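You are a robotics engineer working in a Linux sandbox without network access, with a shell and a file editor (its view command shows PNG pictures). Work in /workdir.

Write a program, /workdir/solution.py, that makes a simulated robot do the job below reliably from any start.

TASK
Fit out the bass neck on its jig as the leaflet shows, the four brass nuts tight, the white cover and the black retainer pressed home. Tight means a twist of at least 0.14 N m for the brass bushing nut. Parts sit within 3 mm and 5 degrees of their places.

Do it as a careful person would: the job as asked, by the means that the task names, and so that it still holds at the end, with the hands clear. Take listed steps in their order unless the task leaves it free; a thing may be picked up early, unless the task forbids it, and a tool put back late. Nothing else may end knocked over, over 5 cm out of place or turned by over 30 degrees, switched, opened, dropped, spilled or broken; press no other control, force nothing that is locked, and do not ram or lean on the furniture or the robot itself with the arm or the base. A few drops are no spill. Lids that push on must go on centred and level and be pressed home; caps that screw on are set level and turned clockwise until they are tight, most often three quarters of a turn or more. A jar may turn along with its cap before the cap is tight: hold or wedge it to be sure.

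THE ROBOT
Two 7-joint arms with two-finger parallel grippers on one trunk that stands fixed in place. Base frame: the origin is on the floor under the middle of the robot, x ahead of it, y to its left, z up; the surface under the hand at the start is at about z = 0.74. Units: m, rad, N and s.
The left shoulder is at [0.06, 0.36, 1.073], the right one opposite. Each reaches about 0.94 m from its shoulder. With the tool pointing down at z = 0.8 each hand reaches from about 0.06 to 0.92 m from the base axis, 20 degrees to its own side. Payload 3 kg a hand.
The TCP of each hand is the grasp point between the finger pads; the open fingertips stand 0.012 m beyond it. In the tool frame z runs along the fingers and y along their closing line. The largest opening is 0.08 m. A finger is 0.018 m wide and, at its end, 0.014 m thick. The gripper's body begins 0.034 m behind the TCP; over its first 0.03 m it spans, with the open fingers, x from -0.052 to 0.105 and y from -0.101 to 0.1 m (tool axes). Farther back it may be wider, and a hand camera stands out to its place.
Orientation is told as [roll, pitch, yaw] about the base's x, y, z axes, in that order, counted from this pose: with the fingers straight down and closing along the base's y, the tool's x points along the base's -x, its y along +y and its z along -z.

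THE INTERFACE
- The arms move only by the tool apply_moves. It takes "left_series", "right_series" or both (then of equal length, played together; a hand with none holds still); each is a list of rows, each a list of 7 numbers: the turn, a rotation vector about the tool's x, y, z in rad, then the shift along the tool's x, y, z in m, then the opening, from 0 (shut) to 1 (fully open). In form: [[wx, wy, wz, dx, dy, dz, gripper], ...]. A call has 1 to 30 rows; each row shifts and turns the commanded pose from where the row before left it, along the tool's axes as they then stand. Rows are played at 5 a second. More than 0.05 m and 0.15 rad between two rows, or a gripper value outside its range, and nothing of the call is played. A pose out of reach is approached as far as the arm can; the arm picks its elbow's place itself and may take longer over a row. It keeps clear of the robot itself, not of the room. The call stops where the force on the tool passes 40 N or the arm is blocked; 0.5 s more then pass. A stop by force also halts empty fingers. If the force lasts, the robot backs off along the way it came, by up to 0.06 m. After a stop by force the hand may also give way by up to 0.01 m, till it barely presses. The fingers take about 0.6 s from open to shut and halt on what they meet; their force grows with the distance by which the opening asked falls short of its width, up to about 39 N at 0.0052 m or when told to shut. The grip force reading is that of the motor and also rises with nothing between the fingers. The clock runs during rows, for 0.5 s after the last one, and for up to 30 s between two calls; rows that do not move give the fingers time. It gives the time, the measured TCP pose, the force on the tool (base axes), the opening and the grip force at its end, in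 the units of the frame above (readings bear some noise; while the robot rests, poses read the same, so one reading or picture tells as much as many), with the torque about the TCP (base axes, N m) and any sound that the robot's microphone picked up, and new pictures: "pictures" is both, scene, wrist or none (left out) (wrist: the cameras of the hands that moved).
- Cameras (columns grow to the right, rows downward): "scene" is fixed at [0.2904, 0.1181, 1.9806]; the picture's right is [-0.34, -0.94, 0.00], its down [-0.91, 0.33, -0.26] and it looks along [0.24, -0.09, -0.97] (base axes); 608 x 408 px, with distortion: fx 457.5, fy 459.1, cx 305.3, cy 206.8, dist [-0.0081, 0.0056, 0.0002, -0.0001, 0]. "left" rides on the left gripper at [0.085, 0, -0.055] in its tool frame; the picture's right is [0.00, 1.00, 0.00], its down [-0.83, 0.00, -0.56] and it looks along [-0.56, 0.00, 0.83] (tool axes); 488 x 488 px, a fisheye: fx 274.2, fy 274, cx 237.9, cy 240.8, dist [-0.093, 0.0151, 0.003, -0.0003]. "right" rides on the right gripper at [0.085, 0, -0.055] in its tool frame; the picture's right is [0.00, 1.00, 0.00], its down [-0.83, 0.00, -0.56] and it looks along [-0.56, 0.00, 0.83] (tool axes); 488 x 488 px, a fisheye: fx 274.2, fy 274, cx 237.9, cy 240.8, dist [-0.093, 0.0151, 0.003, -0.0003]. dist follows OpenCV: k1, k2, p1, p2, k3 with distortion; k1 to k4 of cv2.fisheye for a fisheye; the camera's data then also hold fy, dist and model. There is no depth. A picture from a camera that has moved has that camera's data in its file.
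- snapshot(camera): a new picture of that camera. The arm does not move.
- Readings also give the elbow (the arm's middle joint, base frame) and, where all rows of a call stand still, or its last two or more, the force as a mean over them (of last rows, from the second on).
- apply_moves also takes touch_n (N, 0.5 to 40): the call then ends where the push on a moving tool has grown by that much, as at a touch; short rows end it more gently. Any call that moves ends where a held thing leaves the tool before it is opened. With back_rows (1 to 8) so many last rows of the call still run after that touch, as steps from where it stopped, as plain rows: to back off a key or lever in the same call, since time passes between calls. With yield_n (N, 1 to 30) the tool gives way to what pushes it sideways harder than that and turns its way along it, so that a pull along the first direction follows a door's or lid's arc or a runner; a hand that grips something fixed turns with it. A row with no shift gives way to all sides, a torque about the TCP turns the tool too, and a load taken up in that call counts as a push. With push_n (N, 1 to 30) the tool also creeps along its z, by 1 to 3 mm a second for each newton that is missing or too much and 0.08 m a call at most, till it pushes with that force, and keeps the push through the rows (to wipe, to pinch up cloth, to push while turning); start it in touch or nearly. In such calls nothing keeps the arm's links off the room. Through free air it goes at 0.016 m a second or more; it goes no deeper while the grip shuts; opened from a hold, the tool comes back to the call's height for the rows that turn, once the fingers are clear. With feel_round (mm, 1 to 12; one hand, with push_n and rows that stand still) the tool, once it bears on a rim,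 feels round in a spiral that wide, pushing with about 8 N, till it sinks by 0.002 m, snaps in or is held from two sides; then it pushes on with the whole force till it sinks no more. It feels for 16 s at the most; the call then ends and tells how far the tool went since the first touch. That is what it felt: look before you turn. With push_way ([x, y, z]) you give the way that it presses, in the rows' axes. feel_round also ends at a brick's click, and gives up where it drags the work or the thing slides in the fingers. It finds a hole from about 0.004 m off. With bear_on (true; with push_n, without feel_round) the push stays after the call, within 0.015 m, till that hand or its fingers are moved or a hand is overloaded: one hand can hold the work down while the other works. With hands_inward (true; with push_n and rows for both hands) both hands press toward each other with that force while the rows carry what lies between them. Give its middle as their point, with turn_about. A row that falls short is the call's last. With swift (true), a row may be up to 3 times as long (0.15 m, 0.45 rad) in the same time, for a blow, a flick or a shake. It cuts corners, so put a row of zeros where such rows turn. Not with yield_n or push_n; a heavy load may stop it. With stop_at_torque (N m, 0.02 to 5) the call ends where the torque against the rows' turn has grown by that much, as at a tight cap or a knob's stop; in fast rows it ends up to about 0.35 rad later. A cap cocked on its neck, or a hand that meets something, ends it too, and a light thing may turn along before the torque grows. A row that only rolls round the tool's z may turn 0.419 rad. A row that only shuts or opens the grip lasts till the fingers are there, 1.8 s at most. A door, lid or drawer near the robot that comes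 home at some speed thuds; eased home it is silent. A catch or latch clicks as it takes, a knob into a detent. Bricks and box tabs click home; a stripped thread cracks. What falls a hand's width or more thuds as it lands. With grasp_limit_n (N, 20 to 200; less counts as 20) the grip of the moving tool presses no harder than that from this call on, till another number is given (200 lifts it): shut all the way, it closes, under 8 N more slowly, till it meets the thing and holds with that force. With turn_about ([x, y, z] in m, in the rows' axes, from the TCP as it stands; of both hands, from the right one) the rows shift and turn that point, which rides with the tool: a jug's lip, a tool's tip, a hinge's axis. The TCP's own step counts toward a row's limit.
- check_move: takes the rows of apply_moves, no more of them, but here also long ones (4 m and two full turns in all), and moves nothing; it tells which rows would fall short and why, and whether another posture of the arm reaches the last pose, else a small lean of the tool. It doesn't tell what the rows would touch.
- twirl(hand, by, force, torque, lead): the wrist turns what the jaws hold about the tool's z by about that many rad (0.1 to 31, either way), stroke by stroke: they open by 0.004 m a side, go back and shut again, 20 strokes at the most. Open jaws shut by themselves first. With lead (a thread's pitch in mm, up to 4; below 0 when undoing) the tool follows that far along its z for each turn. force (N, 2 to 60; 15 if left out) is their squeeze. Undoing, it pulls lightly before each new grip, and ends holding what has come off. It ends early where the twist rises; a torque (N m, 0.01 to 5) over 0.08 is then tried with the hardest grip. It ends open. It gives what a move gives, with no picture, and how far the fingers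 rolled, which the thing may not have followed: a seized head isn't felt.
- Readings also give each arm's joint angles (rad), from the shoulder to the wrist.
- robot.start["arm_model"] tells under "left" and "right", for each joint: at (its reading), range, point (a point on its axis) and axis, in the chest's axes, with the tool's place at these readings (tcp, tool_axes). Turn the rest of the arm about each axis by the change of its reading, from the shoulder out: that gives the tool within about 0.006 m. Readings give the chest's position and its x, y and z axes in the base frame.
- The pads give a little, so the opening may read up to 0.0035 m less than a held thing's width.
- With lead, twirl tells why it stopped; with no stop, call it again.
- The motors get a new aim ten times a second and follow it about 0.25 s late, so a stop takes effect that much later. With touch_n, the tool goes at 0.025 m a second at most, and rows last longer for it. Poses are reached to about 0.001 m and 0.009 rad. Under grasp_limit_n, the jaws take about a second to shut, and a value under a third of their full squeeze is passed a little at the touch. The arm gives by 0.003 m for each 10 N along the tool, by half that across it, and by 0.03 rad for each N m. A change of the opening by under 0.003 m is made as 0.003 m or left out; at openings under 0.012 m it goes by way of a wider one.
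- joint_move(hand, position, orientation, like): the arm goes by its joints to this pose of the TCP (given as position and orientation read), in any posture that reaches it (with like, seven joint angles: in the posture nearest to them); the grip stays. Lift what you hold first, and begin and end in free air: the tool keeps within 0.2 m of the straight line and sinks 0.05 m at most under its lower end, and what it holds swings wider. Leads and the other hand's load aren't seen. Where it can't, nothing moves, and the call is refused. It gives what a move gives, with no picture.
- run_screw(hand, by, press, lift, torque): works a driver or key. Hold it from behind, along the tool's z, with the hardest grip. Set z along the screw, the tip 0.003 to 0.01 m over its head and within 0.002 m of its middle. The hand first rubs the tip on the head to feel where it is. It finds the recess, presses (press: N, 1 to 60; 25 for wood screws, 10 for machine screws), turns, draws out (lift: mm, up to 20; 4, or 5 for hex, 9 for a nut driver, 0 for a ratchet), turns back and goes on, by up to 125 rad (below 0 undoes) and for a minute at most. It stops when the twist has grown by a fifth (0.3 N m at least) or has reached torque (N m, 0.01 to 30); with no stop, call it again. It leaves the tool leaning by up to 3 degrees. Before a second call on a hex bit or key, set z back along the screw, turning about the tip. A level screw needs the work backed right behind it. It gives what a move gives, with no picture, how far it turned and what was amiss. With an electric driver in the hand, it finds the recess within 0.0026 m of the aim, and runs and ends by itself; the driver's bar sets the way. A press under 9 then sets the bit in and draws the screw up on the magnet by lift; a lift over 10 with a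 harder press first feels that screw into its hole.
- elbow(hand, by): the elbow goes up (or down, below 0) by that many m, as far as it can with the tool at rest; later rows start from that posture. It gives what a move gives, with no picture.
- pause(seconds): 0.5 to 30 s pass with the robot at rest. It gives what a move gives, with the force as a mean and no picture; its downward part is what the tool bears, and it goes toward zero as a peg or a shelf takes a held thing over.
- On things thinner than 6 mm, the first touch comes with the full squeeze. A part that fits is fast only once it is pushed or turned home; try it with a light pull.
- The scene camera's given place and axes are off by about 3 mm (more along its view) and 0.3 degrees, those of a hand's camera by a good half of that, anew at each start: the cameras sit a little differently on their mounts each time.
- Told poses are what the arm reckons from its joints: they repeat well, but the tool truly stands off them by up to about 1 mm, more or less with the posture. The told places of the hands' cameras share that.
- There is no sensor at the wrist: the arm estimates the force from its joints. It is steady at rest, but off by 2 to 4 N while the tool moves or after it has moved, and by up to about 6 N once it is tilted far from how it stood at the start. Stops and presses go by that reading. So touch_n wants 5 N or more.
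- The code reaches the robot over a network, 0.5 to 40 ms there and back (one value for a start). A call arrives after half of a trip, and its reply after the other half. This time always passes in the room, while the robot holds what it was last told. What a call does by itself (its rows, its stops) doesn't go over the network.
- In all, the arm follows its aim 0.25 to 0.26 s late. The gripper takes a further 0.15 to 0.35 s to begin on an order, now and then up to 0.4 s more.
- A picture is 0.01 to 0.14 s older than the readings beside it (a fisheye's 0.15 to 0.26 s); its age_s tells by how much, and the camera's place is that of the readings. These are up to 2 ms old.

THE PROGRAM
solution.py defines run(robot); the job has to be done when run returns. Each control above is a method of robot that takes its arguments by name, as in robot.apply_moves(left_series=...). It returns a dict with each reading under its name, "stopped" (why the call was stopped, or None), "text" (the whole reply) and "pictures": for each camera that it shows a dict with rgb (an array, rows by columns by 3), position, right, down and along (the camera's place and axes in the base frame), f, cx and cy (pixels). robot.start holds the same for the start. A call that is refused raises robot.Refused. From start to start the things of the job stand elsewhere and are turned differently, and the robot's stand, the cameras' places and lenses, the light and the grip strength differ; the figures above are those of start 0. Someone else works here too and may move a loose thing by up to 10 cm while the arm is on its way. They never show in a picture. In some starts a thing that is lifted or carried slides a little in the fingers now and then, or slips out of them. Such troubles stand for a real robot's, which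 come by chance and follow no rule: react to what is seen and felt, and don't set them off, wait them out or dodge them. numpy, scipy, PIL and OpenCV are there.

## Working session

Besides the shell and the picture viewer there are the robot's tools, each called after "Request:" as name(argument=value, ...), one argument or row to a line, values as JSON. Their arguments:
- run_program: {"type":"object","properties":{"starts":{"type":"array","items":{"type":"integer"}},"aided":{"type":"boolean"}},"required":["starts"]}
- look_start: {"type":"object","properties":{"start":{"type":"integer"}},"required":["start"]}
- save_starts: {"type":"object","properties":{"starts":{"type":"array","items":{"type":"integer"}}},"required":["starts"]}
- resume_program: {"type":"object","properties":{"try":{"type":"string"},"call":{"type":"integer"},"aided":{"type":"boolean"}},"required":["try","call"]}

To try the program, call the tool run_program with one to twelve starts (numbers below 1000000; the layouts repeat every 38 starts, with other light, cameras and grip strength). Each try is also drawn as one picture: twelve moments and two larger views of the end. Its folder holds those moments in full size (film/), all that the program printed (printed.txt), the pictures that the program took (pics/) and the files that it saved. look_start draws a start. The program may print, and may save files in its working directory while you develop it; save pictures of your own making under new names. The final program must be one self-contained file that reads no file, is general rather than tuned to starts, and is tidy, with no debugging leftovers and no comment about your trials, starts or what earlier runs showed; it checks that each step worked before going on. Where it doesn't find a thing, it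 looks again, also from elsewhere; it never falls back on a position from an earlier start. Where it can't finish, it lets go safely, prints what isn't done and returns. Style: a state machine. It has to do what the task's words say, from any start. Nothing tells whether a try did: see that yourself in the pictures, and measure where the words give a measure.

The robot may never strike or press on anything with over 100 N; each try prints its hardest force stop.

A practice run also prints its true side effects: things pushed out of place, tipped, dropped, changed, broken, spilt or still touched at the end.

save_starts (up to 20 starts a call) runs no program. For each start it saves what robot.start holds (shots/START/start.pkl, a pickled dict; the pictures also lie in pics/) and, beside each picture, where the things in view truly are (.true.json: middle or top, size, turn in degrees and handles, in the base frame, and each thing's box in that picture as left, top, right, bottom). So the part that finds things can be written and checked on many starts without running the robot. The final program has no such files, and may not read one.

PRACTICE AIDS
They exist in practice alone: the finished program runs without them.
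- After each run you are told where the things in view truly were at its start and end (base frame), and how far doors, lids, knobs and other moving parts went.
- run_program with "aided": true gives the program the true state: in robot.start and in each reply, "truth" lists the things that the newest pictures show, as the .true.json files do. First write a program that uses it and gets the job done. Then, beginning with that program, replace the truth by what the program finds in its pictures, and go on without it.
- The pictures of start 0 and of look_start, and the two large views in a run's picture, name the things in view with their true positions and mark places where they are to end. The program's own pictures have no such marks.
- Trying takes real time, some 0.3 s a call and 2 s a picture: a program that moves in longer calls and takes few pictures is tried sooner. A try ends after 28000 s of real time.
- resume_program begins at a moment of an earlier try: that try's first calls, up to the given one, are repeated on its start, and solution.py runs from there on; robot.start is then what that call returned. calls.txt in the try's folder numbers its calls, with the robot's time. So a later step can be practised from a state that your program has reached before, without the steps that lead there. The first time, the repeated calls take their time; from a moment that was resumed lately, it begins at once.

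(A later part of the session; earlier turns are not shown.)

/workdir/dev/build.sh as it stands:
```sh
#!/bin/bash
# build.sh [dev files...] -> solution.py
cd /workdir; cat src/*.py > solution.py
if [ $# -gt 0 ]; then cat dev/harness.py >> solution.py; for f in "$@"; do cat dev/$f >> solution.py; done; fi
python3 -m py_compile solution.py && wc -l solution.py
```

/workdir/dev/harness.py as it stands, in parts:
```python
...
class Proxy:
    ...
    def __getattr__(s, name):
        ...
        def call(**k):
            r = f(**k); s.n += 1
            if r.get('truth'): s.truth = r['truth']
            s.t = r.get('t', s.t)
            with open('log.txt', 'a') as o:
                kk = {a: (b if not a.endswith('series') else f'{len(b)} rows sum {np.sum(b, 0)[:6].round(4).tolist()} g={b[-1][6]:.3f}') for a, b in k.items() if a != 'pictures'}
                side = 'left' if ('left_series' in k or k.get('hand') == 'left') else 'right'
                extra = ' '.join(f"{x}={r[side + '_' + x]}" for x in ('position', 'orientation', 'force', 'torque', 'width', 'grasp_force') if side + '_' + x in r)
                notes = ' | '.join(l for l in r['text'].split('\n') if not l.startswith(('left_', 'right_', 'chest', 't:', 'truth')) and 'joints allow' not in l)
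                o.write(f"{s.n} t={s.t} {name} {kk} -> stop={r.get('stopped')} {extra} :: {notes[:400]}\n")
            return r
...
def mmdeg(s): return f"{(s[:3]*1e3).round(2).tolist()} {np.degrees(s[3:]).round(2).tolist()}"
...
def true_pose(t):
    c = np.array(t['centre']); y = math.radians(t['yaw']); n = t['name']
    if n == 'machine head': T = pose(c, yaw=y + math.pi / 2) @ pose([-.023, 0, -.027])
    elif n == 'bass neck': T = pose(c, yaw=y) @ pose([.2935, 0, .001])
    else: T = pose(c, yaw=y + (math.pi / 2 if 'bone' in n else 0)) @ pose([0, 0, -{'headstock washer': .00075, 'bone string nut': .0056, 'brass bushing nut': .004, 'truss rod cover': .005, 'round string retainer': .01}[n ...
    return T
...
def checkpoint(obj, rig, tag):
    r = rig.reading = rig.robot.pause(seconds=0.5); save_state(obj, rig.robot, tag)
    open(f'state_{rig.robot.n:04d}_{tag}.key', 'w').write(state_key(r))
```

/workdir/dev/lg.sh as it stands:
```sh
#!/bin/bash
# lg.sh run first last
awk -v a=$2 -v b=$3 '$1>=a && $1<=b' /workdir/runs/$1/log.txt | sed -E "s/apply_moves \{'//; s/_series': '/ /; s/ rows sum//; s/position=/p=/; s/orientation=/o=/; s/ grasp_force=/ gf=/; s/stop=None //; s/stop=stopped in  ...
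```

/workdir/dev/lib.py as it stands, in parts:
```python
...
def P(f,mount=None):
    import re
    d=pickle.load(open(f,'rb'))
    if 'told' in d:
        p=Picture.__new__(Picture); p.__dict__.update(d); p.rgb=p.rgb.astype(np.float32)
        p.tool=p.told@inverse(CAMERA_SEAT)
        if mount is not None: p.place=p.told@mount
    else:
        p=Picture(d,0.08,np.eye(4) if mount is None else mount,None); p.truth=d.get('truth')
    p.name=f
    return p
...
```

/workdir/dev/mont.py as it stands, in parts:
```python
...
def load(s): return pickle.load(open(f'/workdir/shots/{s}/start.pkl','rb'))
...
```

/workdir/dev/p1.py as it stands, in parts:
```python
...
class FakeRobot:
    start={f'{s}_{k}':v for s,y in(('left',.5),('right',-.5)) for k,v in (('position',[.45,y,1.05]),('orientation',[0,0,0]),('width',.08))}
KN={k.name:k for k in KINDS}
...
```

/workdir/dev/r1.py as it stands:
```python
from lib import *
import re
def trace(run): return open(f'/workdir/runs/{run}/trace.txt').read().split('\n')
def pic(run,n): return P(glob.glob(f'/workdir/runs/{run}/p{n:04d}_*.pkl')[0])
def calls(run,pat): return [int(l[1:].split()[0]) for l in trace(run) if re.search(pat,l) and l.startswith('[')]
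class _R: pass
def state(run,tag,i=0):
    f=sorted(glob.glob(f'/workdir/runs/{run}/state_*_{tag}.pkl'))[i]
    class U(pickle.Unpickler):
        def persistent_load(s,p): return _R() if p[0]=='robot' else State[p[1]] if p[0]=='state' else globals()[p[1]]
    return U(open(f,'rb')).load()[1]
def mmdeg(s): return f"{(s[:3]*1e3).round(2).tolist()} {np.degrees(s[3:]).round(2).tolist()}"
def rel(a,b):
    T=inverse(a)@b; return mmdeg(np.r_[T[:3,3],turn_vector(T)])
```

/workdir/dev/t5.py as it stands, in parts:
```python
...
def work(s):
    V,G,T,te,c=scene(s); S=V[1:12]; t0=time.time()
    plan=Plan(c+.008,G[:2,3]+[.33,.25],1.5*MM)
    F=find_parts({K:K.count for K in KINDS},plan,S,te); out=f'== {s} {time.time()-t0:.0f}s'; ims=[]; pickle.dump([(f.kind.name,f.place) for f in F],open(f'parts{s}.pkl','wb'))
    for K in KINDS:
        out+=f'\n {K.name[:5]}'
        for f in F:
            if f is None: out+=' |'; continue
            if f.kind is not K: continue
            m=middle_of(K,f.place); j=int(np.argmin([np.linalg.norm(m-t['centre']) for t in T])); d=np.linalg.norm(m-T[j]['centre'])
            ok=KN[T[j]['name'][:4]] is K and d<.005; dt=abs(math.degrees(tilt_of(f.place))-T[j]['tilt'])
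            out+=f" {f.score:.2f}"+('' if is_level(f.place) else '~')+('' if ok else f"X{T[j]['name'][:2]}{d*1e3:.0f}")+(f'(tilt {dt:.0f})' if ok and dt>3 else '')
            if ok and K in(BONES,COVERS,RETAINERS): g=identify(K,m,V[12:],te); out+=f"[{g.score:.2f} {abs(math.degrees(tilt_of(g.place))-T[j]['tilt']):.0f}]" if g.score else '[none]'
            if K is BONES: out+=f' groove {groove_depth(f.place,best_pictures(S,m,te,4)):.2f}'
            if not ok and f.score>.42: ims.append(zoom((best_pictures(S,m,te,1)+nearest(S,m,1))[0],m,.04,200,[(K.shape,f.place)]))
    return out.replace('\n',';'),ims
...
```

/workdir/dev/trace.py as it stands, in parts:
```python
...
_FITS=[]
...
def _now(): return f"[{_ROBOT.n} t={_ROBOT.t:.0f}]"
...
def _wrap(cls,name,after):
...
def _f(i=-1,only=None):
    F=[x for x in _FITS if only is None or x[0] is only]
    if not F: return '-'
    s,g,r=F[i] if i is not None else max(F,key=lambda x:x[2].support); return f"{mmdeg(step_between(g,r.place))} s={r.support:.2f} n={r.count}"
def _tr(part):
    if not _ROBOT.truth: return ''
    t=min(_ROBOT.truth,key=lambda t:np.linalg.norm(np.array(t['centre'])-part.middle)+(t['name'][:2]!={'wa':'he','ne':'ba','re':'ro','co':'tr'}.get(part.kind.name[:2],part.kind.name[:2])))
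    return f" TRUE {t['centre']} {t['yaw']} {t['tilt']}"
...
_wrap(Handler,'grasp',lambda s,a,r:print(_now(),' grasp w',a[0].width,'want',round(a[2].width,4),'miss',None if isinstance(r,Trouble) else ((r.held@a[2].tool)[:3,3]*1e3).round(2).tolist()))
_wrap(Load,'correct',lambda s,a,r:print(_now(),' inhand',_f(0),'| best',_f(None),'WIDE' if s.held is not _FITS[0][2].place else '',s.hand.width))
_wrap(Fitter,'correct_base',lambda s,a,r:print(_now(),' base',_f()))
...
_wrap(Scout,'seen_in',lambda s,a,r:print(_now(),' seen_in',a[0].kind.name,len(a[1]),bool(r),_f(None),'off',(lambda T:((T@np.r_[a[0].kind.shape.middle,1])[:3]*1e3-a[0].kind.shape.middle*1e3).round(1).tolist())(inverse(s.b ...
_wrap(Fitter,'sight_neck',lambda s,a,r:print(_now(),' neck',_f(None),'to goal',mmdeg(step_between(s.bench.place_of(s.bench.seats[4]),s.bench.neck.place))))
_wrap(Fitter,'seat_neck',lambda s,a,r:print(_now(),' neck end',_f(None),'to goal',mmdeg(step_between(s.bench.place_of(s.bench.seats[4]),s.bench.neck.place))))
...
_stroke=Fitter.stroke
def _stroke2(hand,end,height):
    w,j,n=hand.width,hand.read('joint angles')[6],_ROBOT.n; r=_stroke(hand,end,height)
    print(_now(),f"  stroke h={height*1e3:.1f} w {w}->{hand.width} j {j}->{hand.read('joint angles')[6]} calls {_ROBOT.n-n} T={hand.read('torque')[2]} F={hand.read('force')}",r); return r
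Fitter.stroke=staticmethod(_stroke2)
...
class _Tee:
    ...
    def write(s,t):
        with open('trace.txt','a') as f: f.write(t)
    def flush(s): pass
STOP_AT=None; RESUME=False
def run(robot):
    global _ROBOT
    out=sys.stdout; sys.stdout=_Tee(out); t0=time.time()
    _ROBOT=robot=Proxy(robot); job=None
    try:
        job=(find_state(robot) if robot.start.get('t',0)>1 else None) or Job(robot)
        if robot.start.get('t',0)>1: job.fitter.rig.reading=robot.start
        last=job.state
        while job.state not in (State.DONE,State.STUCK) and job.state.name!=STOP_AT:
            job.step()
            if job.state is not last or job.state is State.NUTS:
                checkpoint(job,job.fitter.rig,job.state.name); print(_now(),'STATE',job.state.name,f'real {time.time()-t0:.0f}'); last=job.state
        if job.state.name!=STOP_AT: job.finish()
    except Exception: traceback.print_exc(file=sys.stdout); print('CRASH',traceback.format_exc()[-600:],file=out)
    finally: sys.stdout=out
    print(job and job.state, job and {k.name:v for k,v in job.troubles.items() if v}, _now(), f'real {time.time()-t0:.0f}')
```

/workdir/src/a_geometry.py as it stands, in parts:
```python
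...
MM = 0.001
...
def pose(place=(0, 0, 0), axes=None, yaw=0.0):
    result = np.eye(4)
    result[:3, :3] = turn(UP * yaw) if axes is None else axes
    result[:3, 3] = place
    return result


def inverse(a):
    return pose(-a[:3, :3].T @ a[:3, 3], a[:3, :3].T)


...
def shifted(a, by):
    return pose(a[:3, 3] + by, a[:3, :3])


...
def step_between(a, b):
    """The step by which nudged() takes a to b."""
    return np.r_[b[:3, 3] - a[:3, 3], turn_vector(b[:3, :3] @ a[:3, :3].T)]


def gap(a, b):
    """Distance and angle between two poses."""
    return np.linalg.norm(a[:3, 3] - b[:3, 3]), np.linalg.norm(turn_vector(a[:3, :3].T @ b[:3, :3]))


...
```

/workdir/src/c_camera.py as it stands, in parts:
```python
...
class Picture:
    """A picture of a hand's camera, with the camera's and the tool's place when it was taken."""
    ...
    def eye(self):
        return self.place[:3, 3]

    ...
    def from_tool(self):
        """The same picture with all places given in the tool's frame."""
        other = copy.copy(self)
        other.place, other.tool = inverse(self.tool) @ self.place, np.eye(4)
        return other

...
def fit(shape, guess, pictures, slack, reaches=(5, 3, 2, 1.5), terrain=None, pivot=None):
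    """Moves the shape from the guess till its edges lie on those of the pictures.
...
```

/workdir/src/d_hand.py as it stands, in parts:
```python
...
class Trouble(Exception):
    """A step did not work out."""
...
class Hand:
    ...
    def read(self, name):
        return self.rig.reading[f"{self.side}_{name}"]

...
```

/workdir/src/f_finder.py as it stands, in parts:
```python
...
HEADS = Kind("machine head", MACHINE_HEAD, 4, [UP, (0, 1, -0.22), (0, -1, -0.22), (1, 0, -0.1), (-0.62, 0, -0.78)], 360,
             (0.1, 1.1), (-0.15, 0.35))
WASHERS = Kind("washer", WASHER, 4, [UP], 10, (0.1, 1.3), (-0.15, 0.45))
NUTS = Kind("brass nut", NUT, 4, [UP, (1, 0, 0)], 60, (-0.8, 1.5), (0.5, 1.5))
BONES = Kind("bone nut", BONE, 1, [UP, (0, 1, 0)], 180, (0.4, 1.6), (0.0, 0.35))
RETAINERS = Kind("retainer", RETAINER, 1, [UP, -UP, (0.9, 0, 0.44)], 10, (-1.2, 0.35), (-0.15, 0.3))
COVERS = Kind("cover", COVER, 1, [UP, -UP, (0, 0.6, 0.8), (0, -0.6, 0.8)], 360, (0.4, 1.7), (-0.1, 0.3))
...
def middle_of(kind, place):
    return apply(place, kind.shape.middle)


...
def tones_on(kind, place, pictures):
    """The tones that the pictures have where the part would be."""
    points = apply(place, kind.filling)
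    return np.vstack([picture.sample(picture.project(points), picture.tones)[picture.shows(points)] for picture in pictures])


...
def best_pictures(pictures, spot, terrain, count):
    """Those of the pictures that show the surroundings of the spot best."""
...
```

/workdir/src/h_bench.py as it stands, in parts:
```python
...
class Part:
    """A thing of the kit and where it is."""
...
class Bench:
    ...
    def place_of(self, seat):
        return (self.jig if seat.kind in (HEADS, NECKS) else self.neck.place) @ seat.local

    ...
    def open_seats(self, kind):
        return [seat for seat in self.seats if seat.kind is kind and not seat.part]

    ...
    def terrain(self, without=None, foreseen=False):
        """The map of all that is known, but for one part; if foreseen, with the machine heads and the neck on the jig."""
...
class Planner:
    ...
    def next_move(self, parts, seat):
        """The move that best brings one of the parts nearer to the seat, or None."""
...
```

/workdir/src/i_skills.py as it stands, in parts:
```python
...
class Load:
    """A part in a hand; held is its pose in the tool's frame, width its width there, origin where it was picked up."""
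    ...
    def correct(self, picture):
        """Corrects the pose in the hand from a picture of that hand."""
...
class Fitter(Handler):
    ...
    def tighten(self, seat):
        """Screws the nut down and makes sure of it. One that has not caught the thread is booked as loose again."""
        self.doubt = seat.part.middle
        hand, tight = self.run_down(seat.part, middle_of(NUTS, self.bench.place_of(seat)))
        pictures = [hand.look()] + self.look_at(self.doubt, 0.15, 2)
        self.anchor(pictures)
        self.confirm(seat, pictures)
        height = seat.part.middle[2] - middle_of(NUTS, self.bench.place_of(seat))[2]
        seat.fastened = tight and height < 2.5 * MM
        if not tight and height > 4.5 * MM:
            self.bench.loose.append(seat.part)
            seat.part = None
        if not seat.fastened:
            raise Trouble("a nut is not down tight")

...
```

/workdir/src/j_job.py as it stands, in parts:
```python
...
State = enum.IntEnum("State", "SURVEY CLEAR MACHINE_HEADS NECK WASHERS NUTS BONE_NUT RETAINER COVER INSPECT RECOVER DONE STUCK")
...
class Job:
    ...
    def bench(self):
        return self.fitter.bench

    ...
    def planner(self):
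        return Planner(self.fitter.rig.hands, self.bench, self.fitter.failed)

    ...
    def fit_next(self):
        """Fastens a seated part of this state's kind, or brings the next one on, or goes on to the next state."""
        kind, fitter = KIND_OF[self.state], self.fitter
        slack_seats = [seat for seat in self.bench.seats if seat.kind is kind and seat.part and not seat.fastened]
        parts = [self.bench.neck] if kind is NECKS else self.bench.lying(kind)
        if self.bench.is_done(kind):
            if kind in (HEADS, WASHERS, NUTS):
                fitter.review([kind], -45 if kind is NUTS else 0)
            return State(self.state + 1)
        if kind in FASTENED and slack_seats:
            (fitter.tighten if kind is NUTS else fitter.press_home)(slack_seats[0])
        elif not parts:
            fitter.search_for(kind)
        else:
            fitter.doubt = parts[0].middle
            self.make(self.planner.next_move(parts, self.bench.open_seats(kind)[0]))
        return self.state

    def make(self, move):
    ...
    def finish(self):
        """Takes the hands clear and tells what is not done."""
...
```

```bash
cd /workdir && python3 - <<'E'
def sub(f,a,b,n=1):
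    s=open(f).read(); assert s.count(a)>=1,(f,a); assert n==0 or s.count(a)==n,(f,a,s.count(a)); open(f,'w').write(s.replace(a,b))
f='src/i_skills.py'
sub(f,'''            seat.part = None
        if not seat.fastened:
            raise Trouble("a nut is not down tight")''','''            seat.part = None
        elif not seat.fastened:
            raise Trouble("a nut is not down tight")''')
f='src/j_job.py'
sub(f,'''            fitter.doubt = parts[0].middle
            self.make(self.planner.next_move(parts, self.bench.open_seats(kind)[0]))
''','''            seat = self.bench.open_seats(kind)[0]
            parts = [part for part in parts if gap(part.place, self.bench.place_of(seat))[0] < 30 * MM] or parts
            fitter.doubt = parts[0].middle
            self.make(self.planner.next_move(parts, seat))
''')
sub('dev/lib.py',"Picture(d,0.08,np.eye(4) if mount is None else mount,None)","Picture(d,0.08,np.eye(4) if mount is None else mount,np.zeros(3),None)")
sub('dev/t5.py',"plan,S,te)","plan,S,te,{})")
E
cat > dev/r7.py <<'E'
"""in-hand correction on saved pictures: prior from truth at the grasp, compared with truth at the picture"""
from r1 import *
import time
exec('def true_pose'+open('harness.py').read().split('def true_pose')[1].split('def find_state')[0])
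NM={'machine':('machine head',HEADS),'washer':('headstock washer',WASHERS),'brass':('brass bushing nut',NUTS),'bone':('bone string nut',BONES),'retainer':('round string retainer',RETAINERS),'cover':('truss rod cover',COVERS)}
class H: width=.02
for run in sys.argv[1:]:
    kind=None
    for l in trace(run):
        if ' MOVE ' in l: kind=l.split(' MOVE ')[1].split()[0]
        if ' inhand ' in l and int(l[1:].split()[0])<800:
            n=int(l[1:].split()[0]); p=pic(run,n); name,K=NM[kind]
            c=[t for t in p.truth if t['name']==name]
            t=min(c,key=lambda t:np.linalg.norm(np.array(t['centre'])-p.tool[:3,3]))
            if t['tilt']>1: continue
            T=inverse(p.tool)@true_pose(t); T[1,3]-=middle_of(K,T)[1] if K in (WASHERS,NUTS,RETAINERS) else T[1,3] if K is HEADS else 0
            ref=fit(K.shape,T,[p.from_tool()],np.r_[1.5*MM,.5*MM,.5*MM,np.radians([1,2,4*(K.period>10)])],(5,3,2,1.5,1.5))
            out=f'{n} {kind[:4]} s={ref.support:.2f} n={ref.count} d={((ref.place-T)[:3,3]*1e3).round(1).tolist()}'; t0=time.time()
            for sl in ((0,0),(3,0),(-3,0),(0,3),(0,7)):
                L=Load(H,Part(K,None),shifted(ref.place,-np.array([sl[0],0,sl[1]])*MM),.02); L.correct(p)
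                e=(middle_of(K,L.held)-middle_of(K,ref.place))*1e3; out+=f' | {e[0]:.1f},{e[2]:.1f},{math.degrees(gap(L.held,ref.place)[1]):.0f}'
            print(out,f'{(time.time()-t0)/5:.1f}s',flush=True)
E
cd dev && python3 r7.py 019_start4 019_start7
```

```text
57 bras s=0.90 n=83 d=[-1.4, -0.0, -0.3] | 0.0,-0.0,0 | 0.1,-0.1,0 | -0.0,0.0,0 | 0.1,-0.1,0 | 0.0,-0.1,0 0.5s
90 bras s=0.87 n=101 d=[-0.9, -0.0, -0.2] | 0.0,-0.0,0 | -0.0,0.0,0 | 0.1,-0.0,0 | -0.0,0.0,0 | 0.0,-0.0,0 0.5s
108 mach s=0.52 n=114 d=[-0.0, -0.2, -0.6] | 0.1,-0.1,0 | 0.2,-0.1,0 | 0.2,-0.1,0 | 0.2,-0.1,0 | 0.2,-0.2,0 1.1s
124 mach s=0.60 n=167 d=[-0.6, 0.3, -0.0] | 0.0,-0.0,0 | 0.0,-0.0,0 | 0.0,-0.0,0 | -0.0,0.2,1 | 0.0,-0.0,0 1.2s
140 mach s=0.58 n=116 d=[-0.7, -0.1, -0.3] | 0.0,-0.0,0 | 0.4,-0.0,1 | 0.4,-0.0,1 | 0.3,0.1,1 | 0.0,-0.0,0 1.1s
157 mach s=0.60 n=86 d=[0.2, -0.7, -0.2] | 0.1,0.0,0 | 0.1,-0.1,0 | 0.1,-0.1,0 | 0.1,-0.0,0 | 0.1,-0.1,0 1.0s
206 wash s=0.85 n=68 d=[-0.7, -0.2, -0.1] | -0.0,-0.0,0 | 0.1,-0.0,0 | 0.1,-0.0,0 | -0.1,0.0,0 | 0.0,-0.0,0 0.1s
221 wash s=0.80 n=73 d=[-0.4, -0.0, -0.1] | 0.0,-0.0,0 | 0.1,-0.1,0 | 0.1,-0.0,0 | 0.1,-0.1,0 | 0.0,-0.0,0 0.1s
257 wash s=0.78 n=72 d=[-0.7, -0.0, -0.2] | 0.0,-0.0,0 | 0.1,-0.1,0 | 0.1,-0.1,0 | -0.0,0.0,0 | 0.0,-0.0,0 0.1s
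275 bras s=0.86 n=82 d=[-0.6, -0.0, -0.2] | 0.0,-0.0,0 | 0.1,-0.1,0 | 0.1,-0.1,0 | 0.1,-0.1,0 | 0.1,-0.1,0 0.6s
456 bras s=0.90 n=85 d=[-0.0, -0.0, -0.0] | -0.0,0.0,0 | -0.1,0.0,0 | -0.1,0.1,0 | 0.0,-0.0,0 | -0.0,0.0,0 0.6s
552 bras s=0.90 n=85 d=[-0.4, -0.0, -0.1] | -0.0,0.0,0 | 0.0,-0.0,0 | -0.1,0.0,0 | 0.0,-0.0,0 | -0.0,0.0,0 0.6s
647 bone s=0.92 n=41 d=[-1.4, -0.1, -0.2] | -0.0,-0.0,0 | -0.1,0.0,0 | 0.0,-0.0,0 | 0.1,-0.1,0 | 0.0,-0.0,0 0.5s
665 reta s=0.59 n=58 d=[-0.8, -0.4, 0.1] | -0.1,0.1,0 | -0.2,0.1,0 | -0.2,0.1,0 | -0.2,0.2,0 | -0.2,0.1,0 0.1s
689 cove s=0.65 n=95 d=[0.0, -1.3, -0.1] | 0.1,-0.1,0 | 0.1,-0.1,0 | 0.0,-0.0,0 | 0.2,-0.2,0 | 0.1,-3.2,16 0.7s
61 cove s=0.62 n=98 d=[0.3, 0.2, -0.0] | 0.0,-0.0,0 | 0.1,-0.1,0 | 2.7,-2.0,2 | -0.0,0.0,0 | 0.0,-0.0,0 0.7s
80 mach s=0.53 n=89 d=[0.1, 0.8, -0.1] | -0.0,-0.0,0 | -2.0,2.3,2 | 3.0,-3.6,9 | 0.1,-0.1,0 | -0.0,-0.0,0 0.9s
94 mach s=0.59 n=94 d=[-0.3, 0.6, -0.2] | -0.1,-0.0,0 | 0.0,-0.1,0 | 0.0,-0.1,0 | -0.1,0.0,0 | -0.0,-0.1,0 1.0s
126 mach s=0.56 n=177 d=[-1.1, 0.0, -0.0] | -0.0,0.0,0 | 0.0,0.1,0 | 0.0,0.0,0 | 0.0,-0.0,0 | -0.0,0.0,0 1.2s
139 mach s=0.55 n=155 d=[0.1, 0.3, -0.6] | 0.1,-0.1,0 | 0.1,-0.1,0 | 0.2,-0.1,0 | 0.1,-0.1,0 | 0.1,-0.1,0 1.1s
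186 wash s=0.76 n=71 d=[0.2, 0.3, 0.0] | -0.0,0.0,0 | -0.1,0.0,0 | -0.1,0.1,0 | -0.1,0.1,0 | -0.0,0.0,0 0.1s
203 wash s=0.75 n=73 d=[-0.2, 0.3, -0.2] | 0.0,-0.0,0 | 0.1,-0.1,0 | 0.1,-0.1,0 | -0.0,0.0,0 | 0.0,-0.0,0 0.1s
217 wash s=0.74 n=73 d=[0.5, 0.3, 0.1] | -0.0,0.0,0 | -0.1,0.1,0 | 0.0,-0.0,0 | -0.1,0.1,0 | -0.1,0.1,0 0.1s
239 wash s=0.80 n=74 d=[-0.5, 0.2, -0.2] | 0.0,-0.0,0 | -0.0,0.0,0 | -0.1,0.0,0 | 0.1,-0.1,0 | 0.0,-0.0,0 0.1s
254 bras s=0.83 n=82 d=[-0.1, 0.3, 0.2] | -0.1,0.0,0 | -0.1,0.1,0 | -0.2,0.1,0 | -0.1,0.0,0 | -0.1,0.1,0 0.6s
344 bras s=0.84 n=82 d=[-0.3, 0.3, -0.1] | -0.0,-0.0,0 | 0.1,-0.1,0 | 0.1,-0.1,0 | 0.1,-0.1,0 | 0.0,-0.0,0 0.6s
441 bras s=0.86 n=82 d=[-0.2, 0.3, -0.0] | -0.0,0.0,0 | 0.0,-0.0,0 | -0.1,0.1,0 | -0.1,0.1,0 | -0.0,0.0,0 0.6s
538 bras s=0.87 n=82 d=[0.1, 0.2, 0.0] | -0.0,0.0,0 | 0.1,-0.0,0 | -0.1,0.1,0 | -0.1,0.1,0 | -0.0,0.0,0 0.6s
646 bone s=0.84 n=41 d=[1.5, 0.2, 0.1] | 0.1,-0.0,0 | 0.2,-0.1,0 | 2.8,-3.0,0 | 0.2,-0.1,0 | 0.1,-0.0,0 0.6s
654 bone s=0.89 n=54 d=[1.2, 0.2, 0.1] | 0.1,0.0,0 | 0.2,-0.0,0 | 3.3,-0.4,6 | 0.2,-0.1,0 | 0.1,0.0,0 0.6s
661 bone s=0.81 n=54 d=[1.2, 0.5, -0.1] | 0.1,-0.1,0 | 0.1,-0.0,0 | 0.4,-0.1,1 | 0.3,-0.3,0 | 0.2,-0.2,0 0.6s
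673 bone s=0.83 n=42 d=[1.1, 0.0, 0.1] | 0.1,-0.0,0 | 0.0,0.0,0 | 3.3,-0.5,6 | 0.2,-0.1,0 | 0.1,-0.0,0 0.6s
693 reta s=0.63 n=58 d=[-0.0, 0.1, 0.2] | -0.1,0.1,0 | -2.9,2.1,1 | -0.0,0.0,0 | -0.2,0.2,0 | -0.2,0.1,0 0.1s
726 cove s=0.72 n=96 d=[-0.7, 0.6, -0.0] | -0.0,0.0,0 | -0.1,0.1,0 | 0.0,-0.0,0 | 0.0,-0.0,0 | -0.0,0.0,0 0.7s
```

```bash
cd /workdir && python3 - <<'E'
def sub(f,a,b,n=1):
    s=open(f).read(); assert s.count(a)>=1,(f,a); assert n==0 or s.count(a)==n,(f,a,s.count(a)); open(f,'w').write(s.replace(a,b))
def between(f,a,b,new):
    s=open(f).read(); i=s.index(a); j=s.index(b,i) if b else len(s); open(f,'w').write(s[:i]+new+s[j:])
f='dev/trace.py'
between(f,"_wrap(Load,'correct'","_wrap(Fitter,'sight_neck'","""def _inhand(s,a,r):
    i=[k for k,x in enumerate(_FITS) if x[2].place is s.held][0]; H=_FITS[0][1]; K=s.part.kind
    print(_now(),' inhand',((middle_of(K,s.held)-middle_of(K,H))*1e3).round(1).tolist(),np.degrees(step_between(H,s.held)[3:]).round(1).tolist(),f"s={_FITS[i][2].support:.2f}/{_FITS[0][2].support:.2f} n={_FITS[i][2].count}",'SLID' if i>=len(_FITS)//18 else '',s.hand.width)
_wrap(Load,'correct',_inhand)
_wrap(Scout,'anchor',lambda s,a,r:_FITS and print(_now(),' anchor',_f()))
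_wrap(Fitter,'insert',lambda s,a,r:print(_now(),' insert',r,'off',mmdeg(step_between(a[1],s.load.hand.pose@s.load.held))))
def _seen(s,a,r):
    K=a[0].kind; b=max(_FITS,key=lambda x:x[2].support)[2]; pl=r.place if r else b.place; T=inverse(s.bench.place_of(a[0]))@pl
    V=best_pictures(a[1],pl[:3,3],s.bench.terrain(a[0].part),3); t=tones_on(K,pl,V) if V else np.zeros((0,3))
    print(_now(),' seen_in',K.name,f'{len(V)}/{len(a[1])}',bool(r),f's={b.support:.2f} n={b.count}','tones',np.median(t,0).round(2).tolist() if len(t) else None,'off',((middle_of(K,T)-K.shape.middle)*1e3).round(1).tolist(),_tr(r) if r else '')
_wrap(Scout,'seen_in',_seen)
_wrap(Hand,'unwind',lambda s,a,r:print(_now(),' UNWIND',s.side,s.read('joint angles')))
""")
sub(f,"w,j,n=hand.width,hand.read('joint angles')[6],_ROBOT.n; r=_stroke(hand,end,height)\n    print(_now(),f\"  stroke h={height*1e3:.1f}","w,j,n=hand.width,hand.read('joint angles')[6],_ROBOT.n; r=_stroke(hand,end,height)\n    print(_now(),f\"  stroke h={height*1e3:.1f} z={hand.pose[2,3]*1e3:.1f}")
sub(f,"STOP_AT=None; RESUME=False","STOP_AT=None; CAP=4200")
sub(f,"and job.state.name!=STOP_AT:\n","and job.state.name!=STOP_AT and time.time()-t0<CAP:\n")
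sub(f,"        if job.state.name!=STOP_AT: job.finish()","        if job.state in (State.DONE,State.STUCK): job.finish()\n        else: checkpoint(job,job.fitter.rig,'CAP')")
sub(f,"print(job and job.state,","print(job and job.state.name,")
sub('dev/harness.py',"'width', 'grasp_force') if","'width', 'grasp_force', 'joint angles') if")
sub('dev/lg.sh','s/width=/w=/"','s/width=/w=/; s/joint angles=/j=/"')
E
dev/build.sh trace.py; cd dev; nproc; timeout 560 python3 p1.py 2>&1 | cut -c1-420 | sed -E 's/(mach|wash|bras) r 0\.[0-9]; //g'
```

```text
2384 solution.py
2
{'neck': 666, 'machine head': 4188, 'washer': 10368, 'brass nut': 9072, 'bone nut': 4320, 'retainer': 11008, 'cover': 1728} 1.3337736129760742
multiprocessing.pool.RemoteTraceback: 
"""
Traceback (most recent call last):
  File "/workdir/dev/p1.py", line 41, in work
    t0=time.time(); o=simulate(bench_of(s)); return f'== {s} {time.time()-t0:.0f}s '+'; '.join(o)
                      ~~~~~~~~^^^^^^^^^^^^^
  File "/workdir/dev/p1.py", line 18, in simulate
    rig=Rig(FakeRobot); P=Planner(rig.hands,b); out=[]
  File "/workdir/src/d_hand.py", line 14, in __init__
    self.left, self.right = Hand(self, "left"), Hand(self, "right")
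                            ~~~~^^^^^^^^^^^^^^
  File "/workdir/src/d_hand.py", line 53, in __init__
    self.aim, self.opening, self.easy_posture = self.pose, self.width, list(self.read("joint angles"))
                                                                            ~~~~~~~~~^^^^^^^^^^^^^^^^
  File "/workdir/src/d_hand.py", line 56, in read
    return self.rig.reading[f"{self.side}_{name}"]
           ~~~~~~~~~~~~~~~~^^^^^^^^^^^^^^^^^^^^^^^
KeyError: 'left_joint angles'
"""

The above exception was the direct cause of the following exception:

Traceback (most recent call last):
  File "/workdir/dev/p1.py", line 47, in <module>
    for r in p.imap(work,[int(a) for a in sys.argv[1:]] or STARTS): print(r,flush=True)
             ~~~~~~^^^^^^^^^^^^^^^^^^^^^^^^^^^^^^^^^^^^^^^^^^^^^^^
KeyError: 'left_joint angles'
```

```bash
cd /workdir/dev && sed -i "s/('width',.08))}/('width',.08),('joint angles',[0]*7))}/" p1.py && timeout 560 python3 p1.py 2>&1 | sed -E 's/(mach|wash|bras|bone|reta|cove) r 0\.[0-9]+(; |$)//g' | cut -c1-300 > /tmp/p1.txt; grep -c . /tmp/p1.txt; grep -o "neck [^;]*" /tmp/p1.txt | sort | uniq -c; grep "NO PLAN" /tmp/p1.txt; cat /tmp/p1.txt | sed -E 's/neck [^;]*; ?//; s/\[[^]]*\]//g'
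```

```text
13
     12 neck l 0.9
{'neck': 666, 'machine head': 4188, 'washer': 10368, 'brass nut': 9072, 'bone nut': 4320, 'retainer': 11008, 'cover': 1728} 1.2770917415618896
== 2 9s |; wash r 0.3; bras r 0.3; bras r 0.4; bras r 1.9; cove r 0.6
== 9 10s bras>spot r 3.0; |; wash r 0.3; bone r 1.5; 
== 10 11s mach>spot r 0.6; cove>spot r 0.8; |; mach r 0.4; wash r 0.4; bras r 0.8; bone l 2.2; reta r 0.4; cove r>l 1.1
== 12 8s |; wash r 0.3; bras r 1.4; reta r 2.4; cove l 1.7
== 15 10s |; wash r 0.4; bras r 0.5; bras r 0.3; reta l 1.1; cove>spot r 1.2; 
== 18 11s |; mach r 0.3; wash r 0.3; wash r 0.3; bras r 0.4; bras r 0.9; bras l 2.4; bone r 0.7; 
== 19 13s DRAG cover right 3.4 lean 11 by ; cove>spot r 2.5; reta>spot r 1.3; |; mach r 0.5; mach r 0.4; wash r 0.3; wash r 0.4; wash r 0.2; bras r 0.3; bras 
== 20 21s mach>spot r 0.1; DRAG cover right 0.3 lean 0 by ; cove>spot r 0.1; bras>spot r 1.1; |; wash r 0.3; reta r>l 2.3; 
== 21 14s bras>spot r 0.0; bras>spot r 1.4; |; wash r 0.1; wash r 1.3; bras r 0.7; bone r 0.4; cove>spot r 2.4; 
== 24 16s bone>spot r 1.6; bras>spot r 3.6; |; mach r 0.5; wash r 0.3; wash r 0.4; bras r 0.3; bras r 0.4; bone l 0.9; reta l>r 2.1; cove r 1.2
== 25 11s bras>spot r 0.6; |; wash r 0.3; bras r 1.7; cove>spot r 1.1; 
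== 32 9s |; wash r 0.3; bras r 2.1; bone r 1.9; reta l 1.7; 
```

Request:
run_program(
  starts=[10,20,24,2],
  aided=true,
)

```text
start 10: the program ran to its end; ended at 1203 s after 694 calls; force stops 0; side effects: none; picture: runs/020_start10/film.png
truly, at the start (base frame, m): machine head middle [0.768, 0.03, 0.767], turned -131.0 degrees; machine head middle [0.474, -0.261, 0.767], turned 142.0 degrees; machine head middle [0.437, -0.139, 0.767], turned 170.0 degrees; machine head middle [0.667, -0.359, 0.767], turned -90.0 degrees; bass neck middle [0.504, 0.343, 0.753], turned -92.0 degrees; headstock washer middle [0.625, -0.077, 0.757], turned -90.0 degrees; headstock washer middle [0.625, -0.129, 0.757], turned -90.0 degrees; headstock washer middle [0.625, -0.181, 0.757], turned -90.0 degrees; headstock washer middle [0.625, -0.233, 0.757], turned -90.0 degrees; bone string nut middle [0.731, -0.036, 0.746], turned -103.0 degrees; brass bushing nut middle [0.547, -0.166, 0.744], turned -5.0 degrees; brass bushing nut middle [0.51, -0.081, 0.744], turned 4.0 degrees; brass bushing nut middle [0.852, -0.196, 0.744], turned -81.0 degrees; brass bushing nut middle [0.442, -0.062, 0.744], turned 17.0 degrees; truss rod cover middle [0.575, 0.041, 0.745], turned -90.0 degrees; round string retainer middle [0.791, -0.064, 0.75], turned 162.0 degrees
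truly, at the end (base frame, m): machine head middle [0.618, 0.105, 0.797], turned 90.0 degrees; machine head middle [0.619, 0.04, 0.797], turned 90.0 degrees; machine head middle [0.712, 0.105, 0.797], turned -91.0 degrees; machine head middle [0.711, 0.04, 0.797], turned -90.0 degrees; bass neck middle [0.663, 0.366, 0.797], turned -90.0 degrees; headstock washer middle [0.689, 0.04, 0.8], turned -37.0 degrees; headstock washer middle [0.641, 0.04, 0.8], turned -35.0 degrees; headstock washer middle [0.64, 0.105, 0.8], turned -17.0 degrees; headstock washer middle [0.689, 0.105, 0.8], turned -40.0 degrees; bone string nut middle [0.664, 0.187, 0.811], turned -89.0 degrees; brass bushing nut middle [0.641, 0.04, 0.804], turned -41.0 degrees; brass bushing nut middle [0.689, 0.04, 0.804], turned -42.0 degrees; brass bushing nut middle [0.641, 0.105, 0.804], turned -25.0 degrees; brass bushing nut middle [0.689, 0.105, 0.804], turned -42.0 degrees; truss rod cover middle [0.665, 0.149, 0.798], turned -90.0 degrees; round string retainer middle [0.665, 0.072, 0.8], turned -153.0 degrees
DONE {} [694 t=1203] real 2532

start 20: the program ran to its end; ended at 1167 s after 520 calls; force stops 0; side effects: none; picture: runs/020_start20/film.png
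truly, at the start (base frame, m): machine head middle [0.764, -0.113, 0.767], turned -119.0 degrees; machine head middle [0.577, -0.123, 0.767], turned -25.0 degrees; machine head middle [0.543, -0.386, 0.767], turned -165.0 degrees; machine head middle [0.455, -0.298, 0.767], turned -173.0 degrees; bass neck middle [0.462, 0.257, 0.753], turned -90.0 degrees; headstock washer middle [0.625, -0.227, 0.757], turned -90.0 degrees; headstock washer middle [0.625, -0.279, 0.757], turned -90.0 degrees; headstock washer middle [0.625, -0.331, 0.757], turned -90.0 degrees; headstock washer middle [0.625, -0.383, 0.757], turned -90.0 degrees; bone string nut middle [0.501, -0.221, 0.746], turned -49.0 degrees; brass bushing nut middle [0.706, -0.239, 0.752], turned -177.0 degrees; brass bushing nut middle [0.463, -0.457, 0.744], turned -49.0 degrees; brass bushing nut middle [0.629, -0.458, 0.744], turned 75.0 degrees; brass bushing nut middle [0.479, -0.165, 0.744], turned 42.0 degrees; truss rod cover middle [0.739, -0.033, 0.745], turned 118.0 degrees; round string retainer middle [0.671, -0.185, 0.754], turned -29.0 degrees
truly, at the end (base frame, m): machine head middle [0.618, -0.045, 0.797], turned 90.0 degrees; machine head middle [0.712, -0.045, 0.797], turned -91.0 degrees; machine head middle [0.712, -0.11, 0.797], turned -91.0 degrees; machine head middle [0.623, -0.109, 0.805], turned 90.0 degrees; bass neck middle [0.462, 0.257, 0.753], turned -90.0 degrees; headstock washer middle [0.626, -0.227, 0.757], turned -90.0 degrees; headstock washer middle [0.626, -0.279, 0.757], turned -90.0 degrees; headstock washer middle [0.626, -0.331, 0.757], turned -90.0 degrees; headstock washer middle [0.625, -0.383, 0.757], turned -90.0 degrees; bone string nut middle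 [0.501, -0.221, 0.746], turned -49.0 degrees; brass bushing nut middle [0.442, -0.397, 0.744], turned -150.0 degrees; brass bushing nut middle [0.463, -0.457, 0.744], turned -49.0 degrees; brass bushing nut middle [0.629, -0.458, 0.744], turned 75.0 degrees; brass bushing nut middle [0.479, -0.165, 0.744], turned 42.0 degrees; truss rod cover middle [0.697, -0.473, 0.745], turned -156.0 degrees; round string retainer middle [0.671, -0.185, 0.754], turned -28.0 degrees
STUCK {'MACHINE_HEADS': 11} [520 t=1167] real 1790

start 24: the program ran to its end; ended at 3304 s after 1351 calls; force stops 0; side effects: none; picture: runs/020_start24/film.png
truly, at the start (base frame, m): machine head middle [0.47, -0.176, 0.767], turned 176.0 degrees; machine head middle [0.548, -0.178, 0.767], turned -82.0 degrees; machine head middle [0.61, -0.428, 0.767], turned -104.0 degrees; machine head middle [0.582, -0.293, 0.767], turned -13.0 degrees; bass neck middle [0.569, 0.295, 0.753], turned -87.0 degrees; headstock washer middle [0.675, -0.127, 0.757], turned -90.0 degrees; headstock washer middle [0.675, -0.179, 0.757], turned -90.0 degrees; headstock washer middle [0.675, -0.231, 0.757], turned -90.0 degrees; headstock washer middle [0.675, -0.283, 0.757], turned -90.0 degrees; bone string nut middle [0.8, -0.049, 0.746], turned -161.0 degrees; brass bushing nut middle [0.834, 0.002, 0.744], turned 95.0 degrees; brass bushing nut middle [0.792, -0.169, 0.752], turned -18.0 degrees; brass bushing nut middle [0.591, -0.372, 0.744], turned -141.0 degrees; brass bushing nut middle [0.526, -0.279, 0.744], turned -4.0 degrees; truss rod cover middle [0.704, -0.357, 0.745], turned 140.0 degrees; round string retainer middle [0.813, 0.111, 0.75], turned 13.0 degrees
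truly, at the end (base frame, m): machine head middle [0.6, 0.092, 0.751], turned -83.0 degrees; machine head middle [0.837, -0.061, 0.751], turned 87.0 degrees; machine head middle [0.614, -0.017, 0.767], turned -152.0 degrees; machine head middle [0.762, 0.055, 0.797], turned -90.0 degrees; bass neck middle [0.714, 0.317, 0.797], turned -90.0 degrees; headstock washer middle [0.662, -0.122, 0.749], turned -142.0 degrees; headstock washer middle [0.735, 0.057, 0.817], turned -108.0 degrees; headstock washer middle [0.732, -0.01, 0.8], turned -21.0 degrees; headstock washer middle [0.684, -0.01, 0.8], turned -25.0 degrees; bone string nut middle [0.488, 0.095, 0.746], turned -92.0 degrees; brass bushing nut middle [0.489, 0.164, 0.744], turned 0.0 degrees; brass bushing nut middle [0.787, -0.169, 0.752], turned -13.0 degrees; brass bushing nut middle [0.591, -0.372, 0.744], turned -141.0 degrees; brass bushing nut middle [0.526, -0.279, 0.744], turned -4.0 degrees; truss rod cover middle [0.704, -0.357, 0.745], turned 140.0 degrees
RECOVER {'MACHINE_HEADS': 1, 'NECK': 1, 'WASHERS': 8} [1351 t=3304] real 4329

start 2: the program ran to its end; ended at 1110 s after 655 calls; force stops 0; side effects: none; picture: runs/020_start2/film.png
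truly, at the start (base frame, m): machine head middle [0.51, -0.335, 0.767], turned 176.0 degrees; machine head middle [0.419, -0.17, 0.767], turned 26.0 degrees; machine head middle [0.417, -0.466, 0.767], turned -157.0 degrees; machine head middle [0.433, -0.283, 0.767], turned 155.0 degrees; bass neck middle [0.408, 0.263, 0.753], turned -90.0 degrees; headstock washer middle [0.575, -0.177, 0.757], turned -90.0 degrees; headstock washer middle [0.575, -0.229, 0.757], turned -90.0 degrees; headstock washer middle [0.575, -0.281, 0.757], turned -90.0 degrees; headstock washer middle [0.575, -0.333, 0.757], turned -90.0 degrees; bone string nut middle [0.793, -0.352, 0.746], turned 163.0 degrees; brass bushing nut middle [0.751, -0.199, 0.744], turned 47.0 degrees; brass bushing nut middle [0.514, -0.026, 0.744], turned -151.0 degrees; brass bushing nut middle [0.719, -0.324, 0.75], turned 21.0 degrees; brass bushing nut middle [0.668, -0.297, 0.752], turned 146.0 degrees; truss rod cover middle [0.725, 0.009, 0.745], turned -139.0 degrees; round string retainer middle [0.505, -0.243, 0.75], turned -68.0 degrees
truly, at the end (base frame, m): machine head middle [0.662, -0.06, 0.797], turned -90.0 degrees; machine head middle [0.661, 0.005, 0.797], turned -90.0 degrees; machine head middle [0.568, 0.005, 0.797], turned 90.0 degrees; machine head middle [0.568, -0.059, 0.797], turned 88.0 degrees; bass neck middle [0.615, 0.266, 0.797], turned -90.0 degrees; headstock washer middle [0.591, 0.005, 0.8], turned -83.0 degrees; headstock washer middle [0.638, -0.06, 0.8], turned -41.0 degrees; headstock washer middle [0.639, 0.005, 0.8], turned -50.0 degrees; headstock washer middle [0.591, -0.06, 0.8], turned -37.0 degrees; bone string nut middle [0.614, 0.087, 0.811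], turned 91.0 degrees; brass bushing nut middle [0.591, -0.06, 0.804], turned 12.0 degrees; brass bushing nut middle [0.639, -0.06, 0.804], turned -108.0 degrees; brass bushing nut middle [0.591, 0.005, 0.804], turned 72.0 degrees; brass bushing nut middle [0.639, 0.005, 0.804], turned 73.0 degrees; truss rod cover middle [0.615, 0.049, 0.798], turned -90.0 degrees; round string retainer middle [0.615, -0.028, 0.8], turned -52.0 degrees
DONE {} [655 t=1110] real 2406
```

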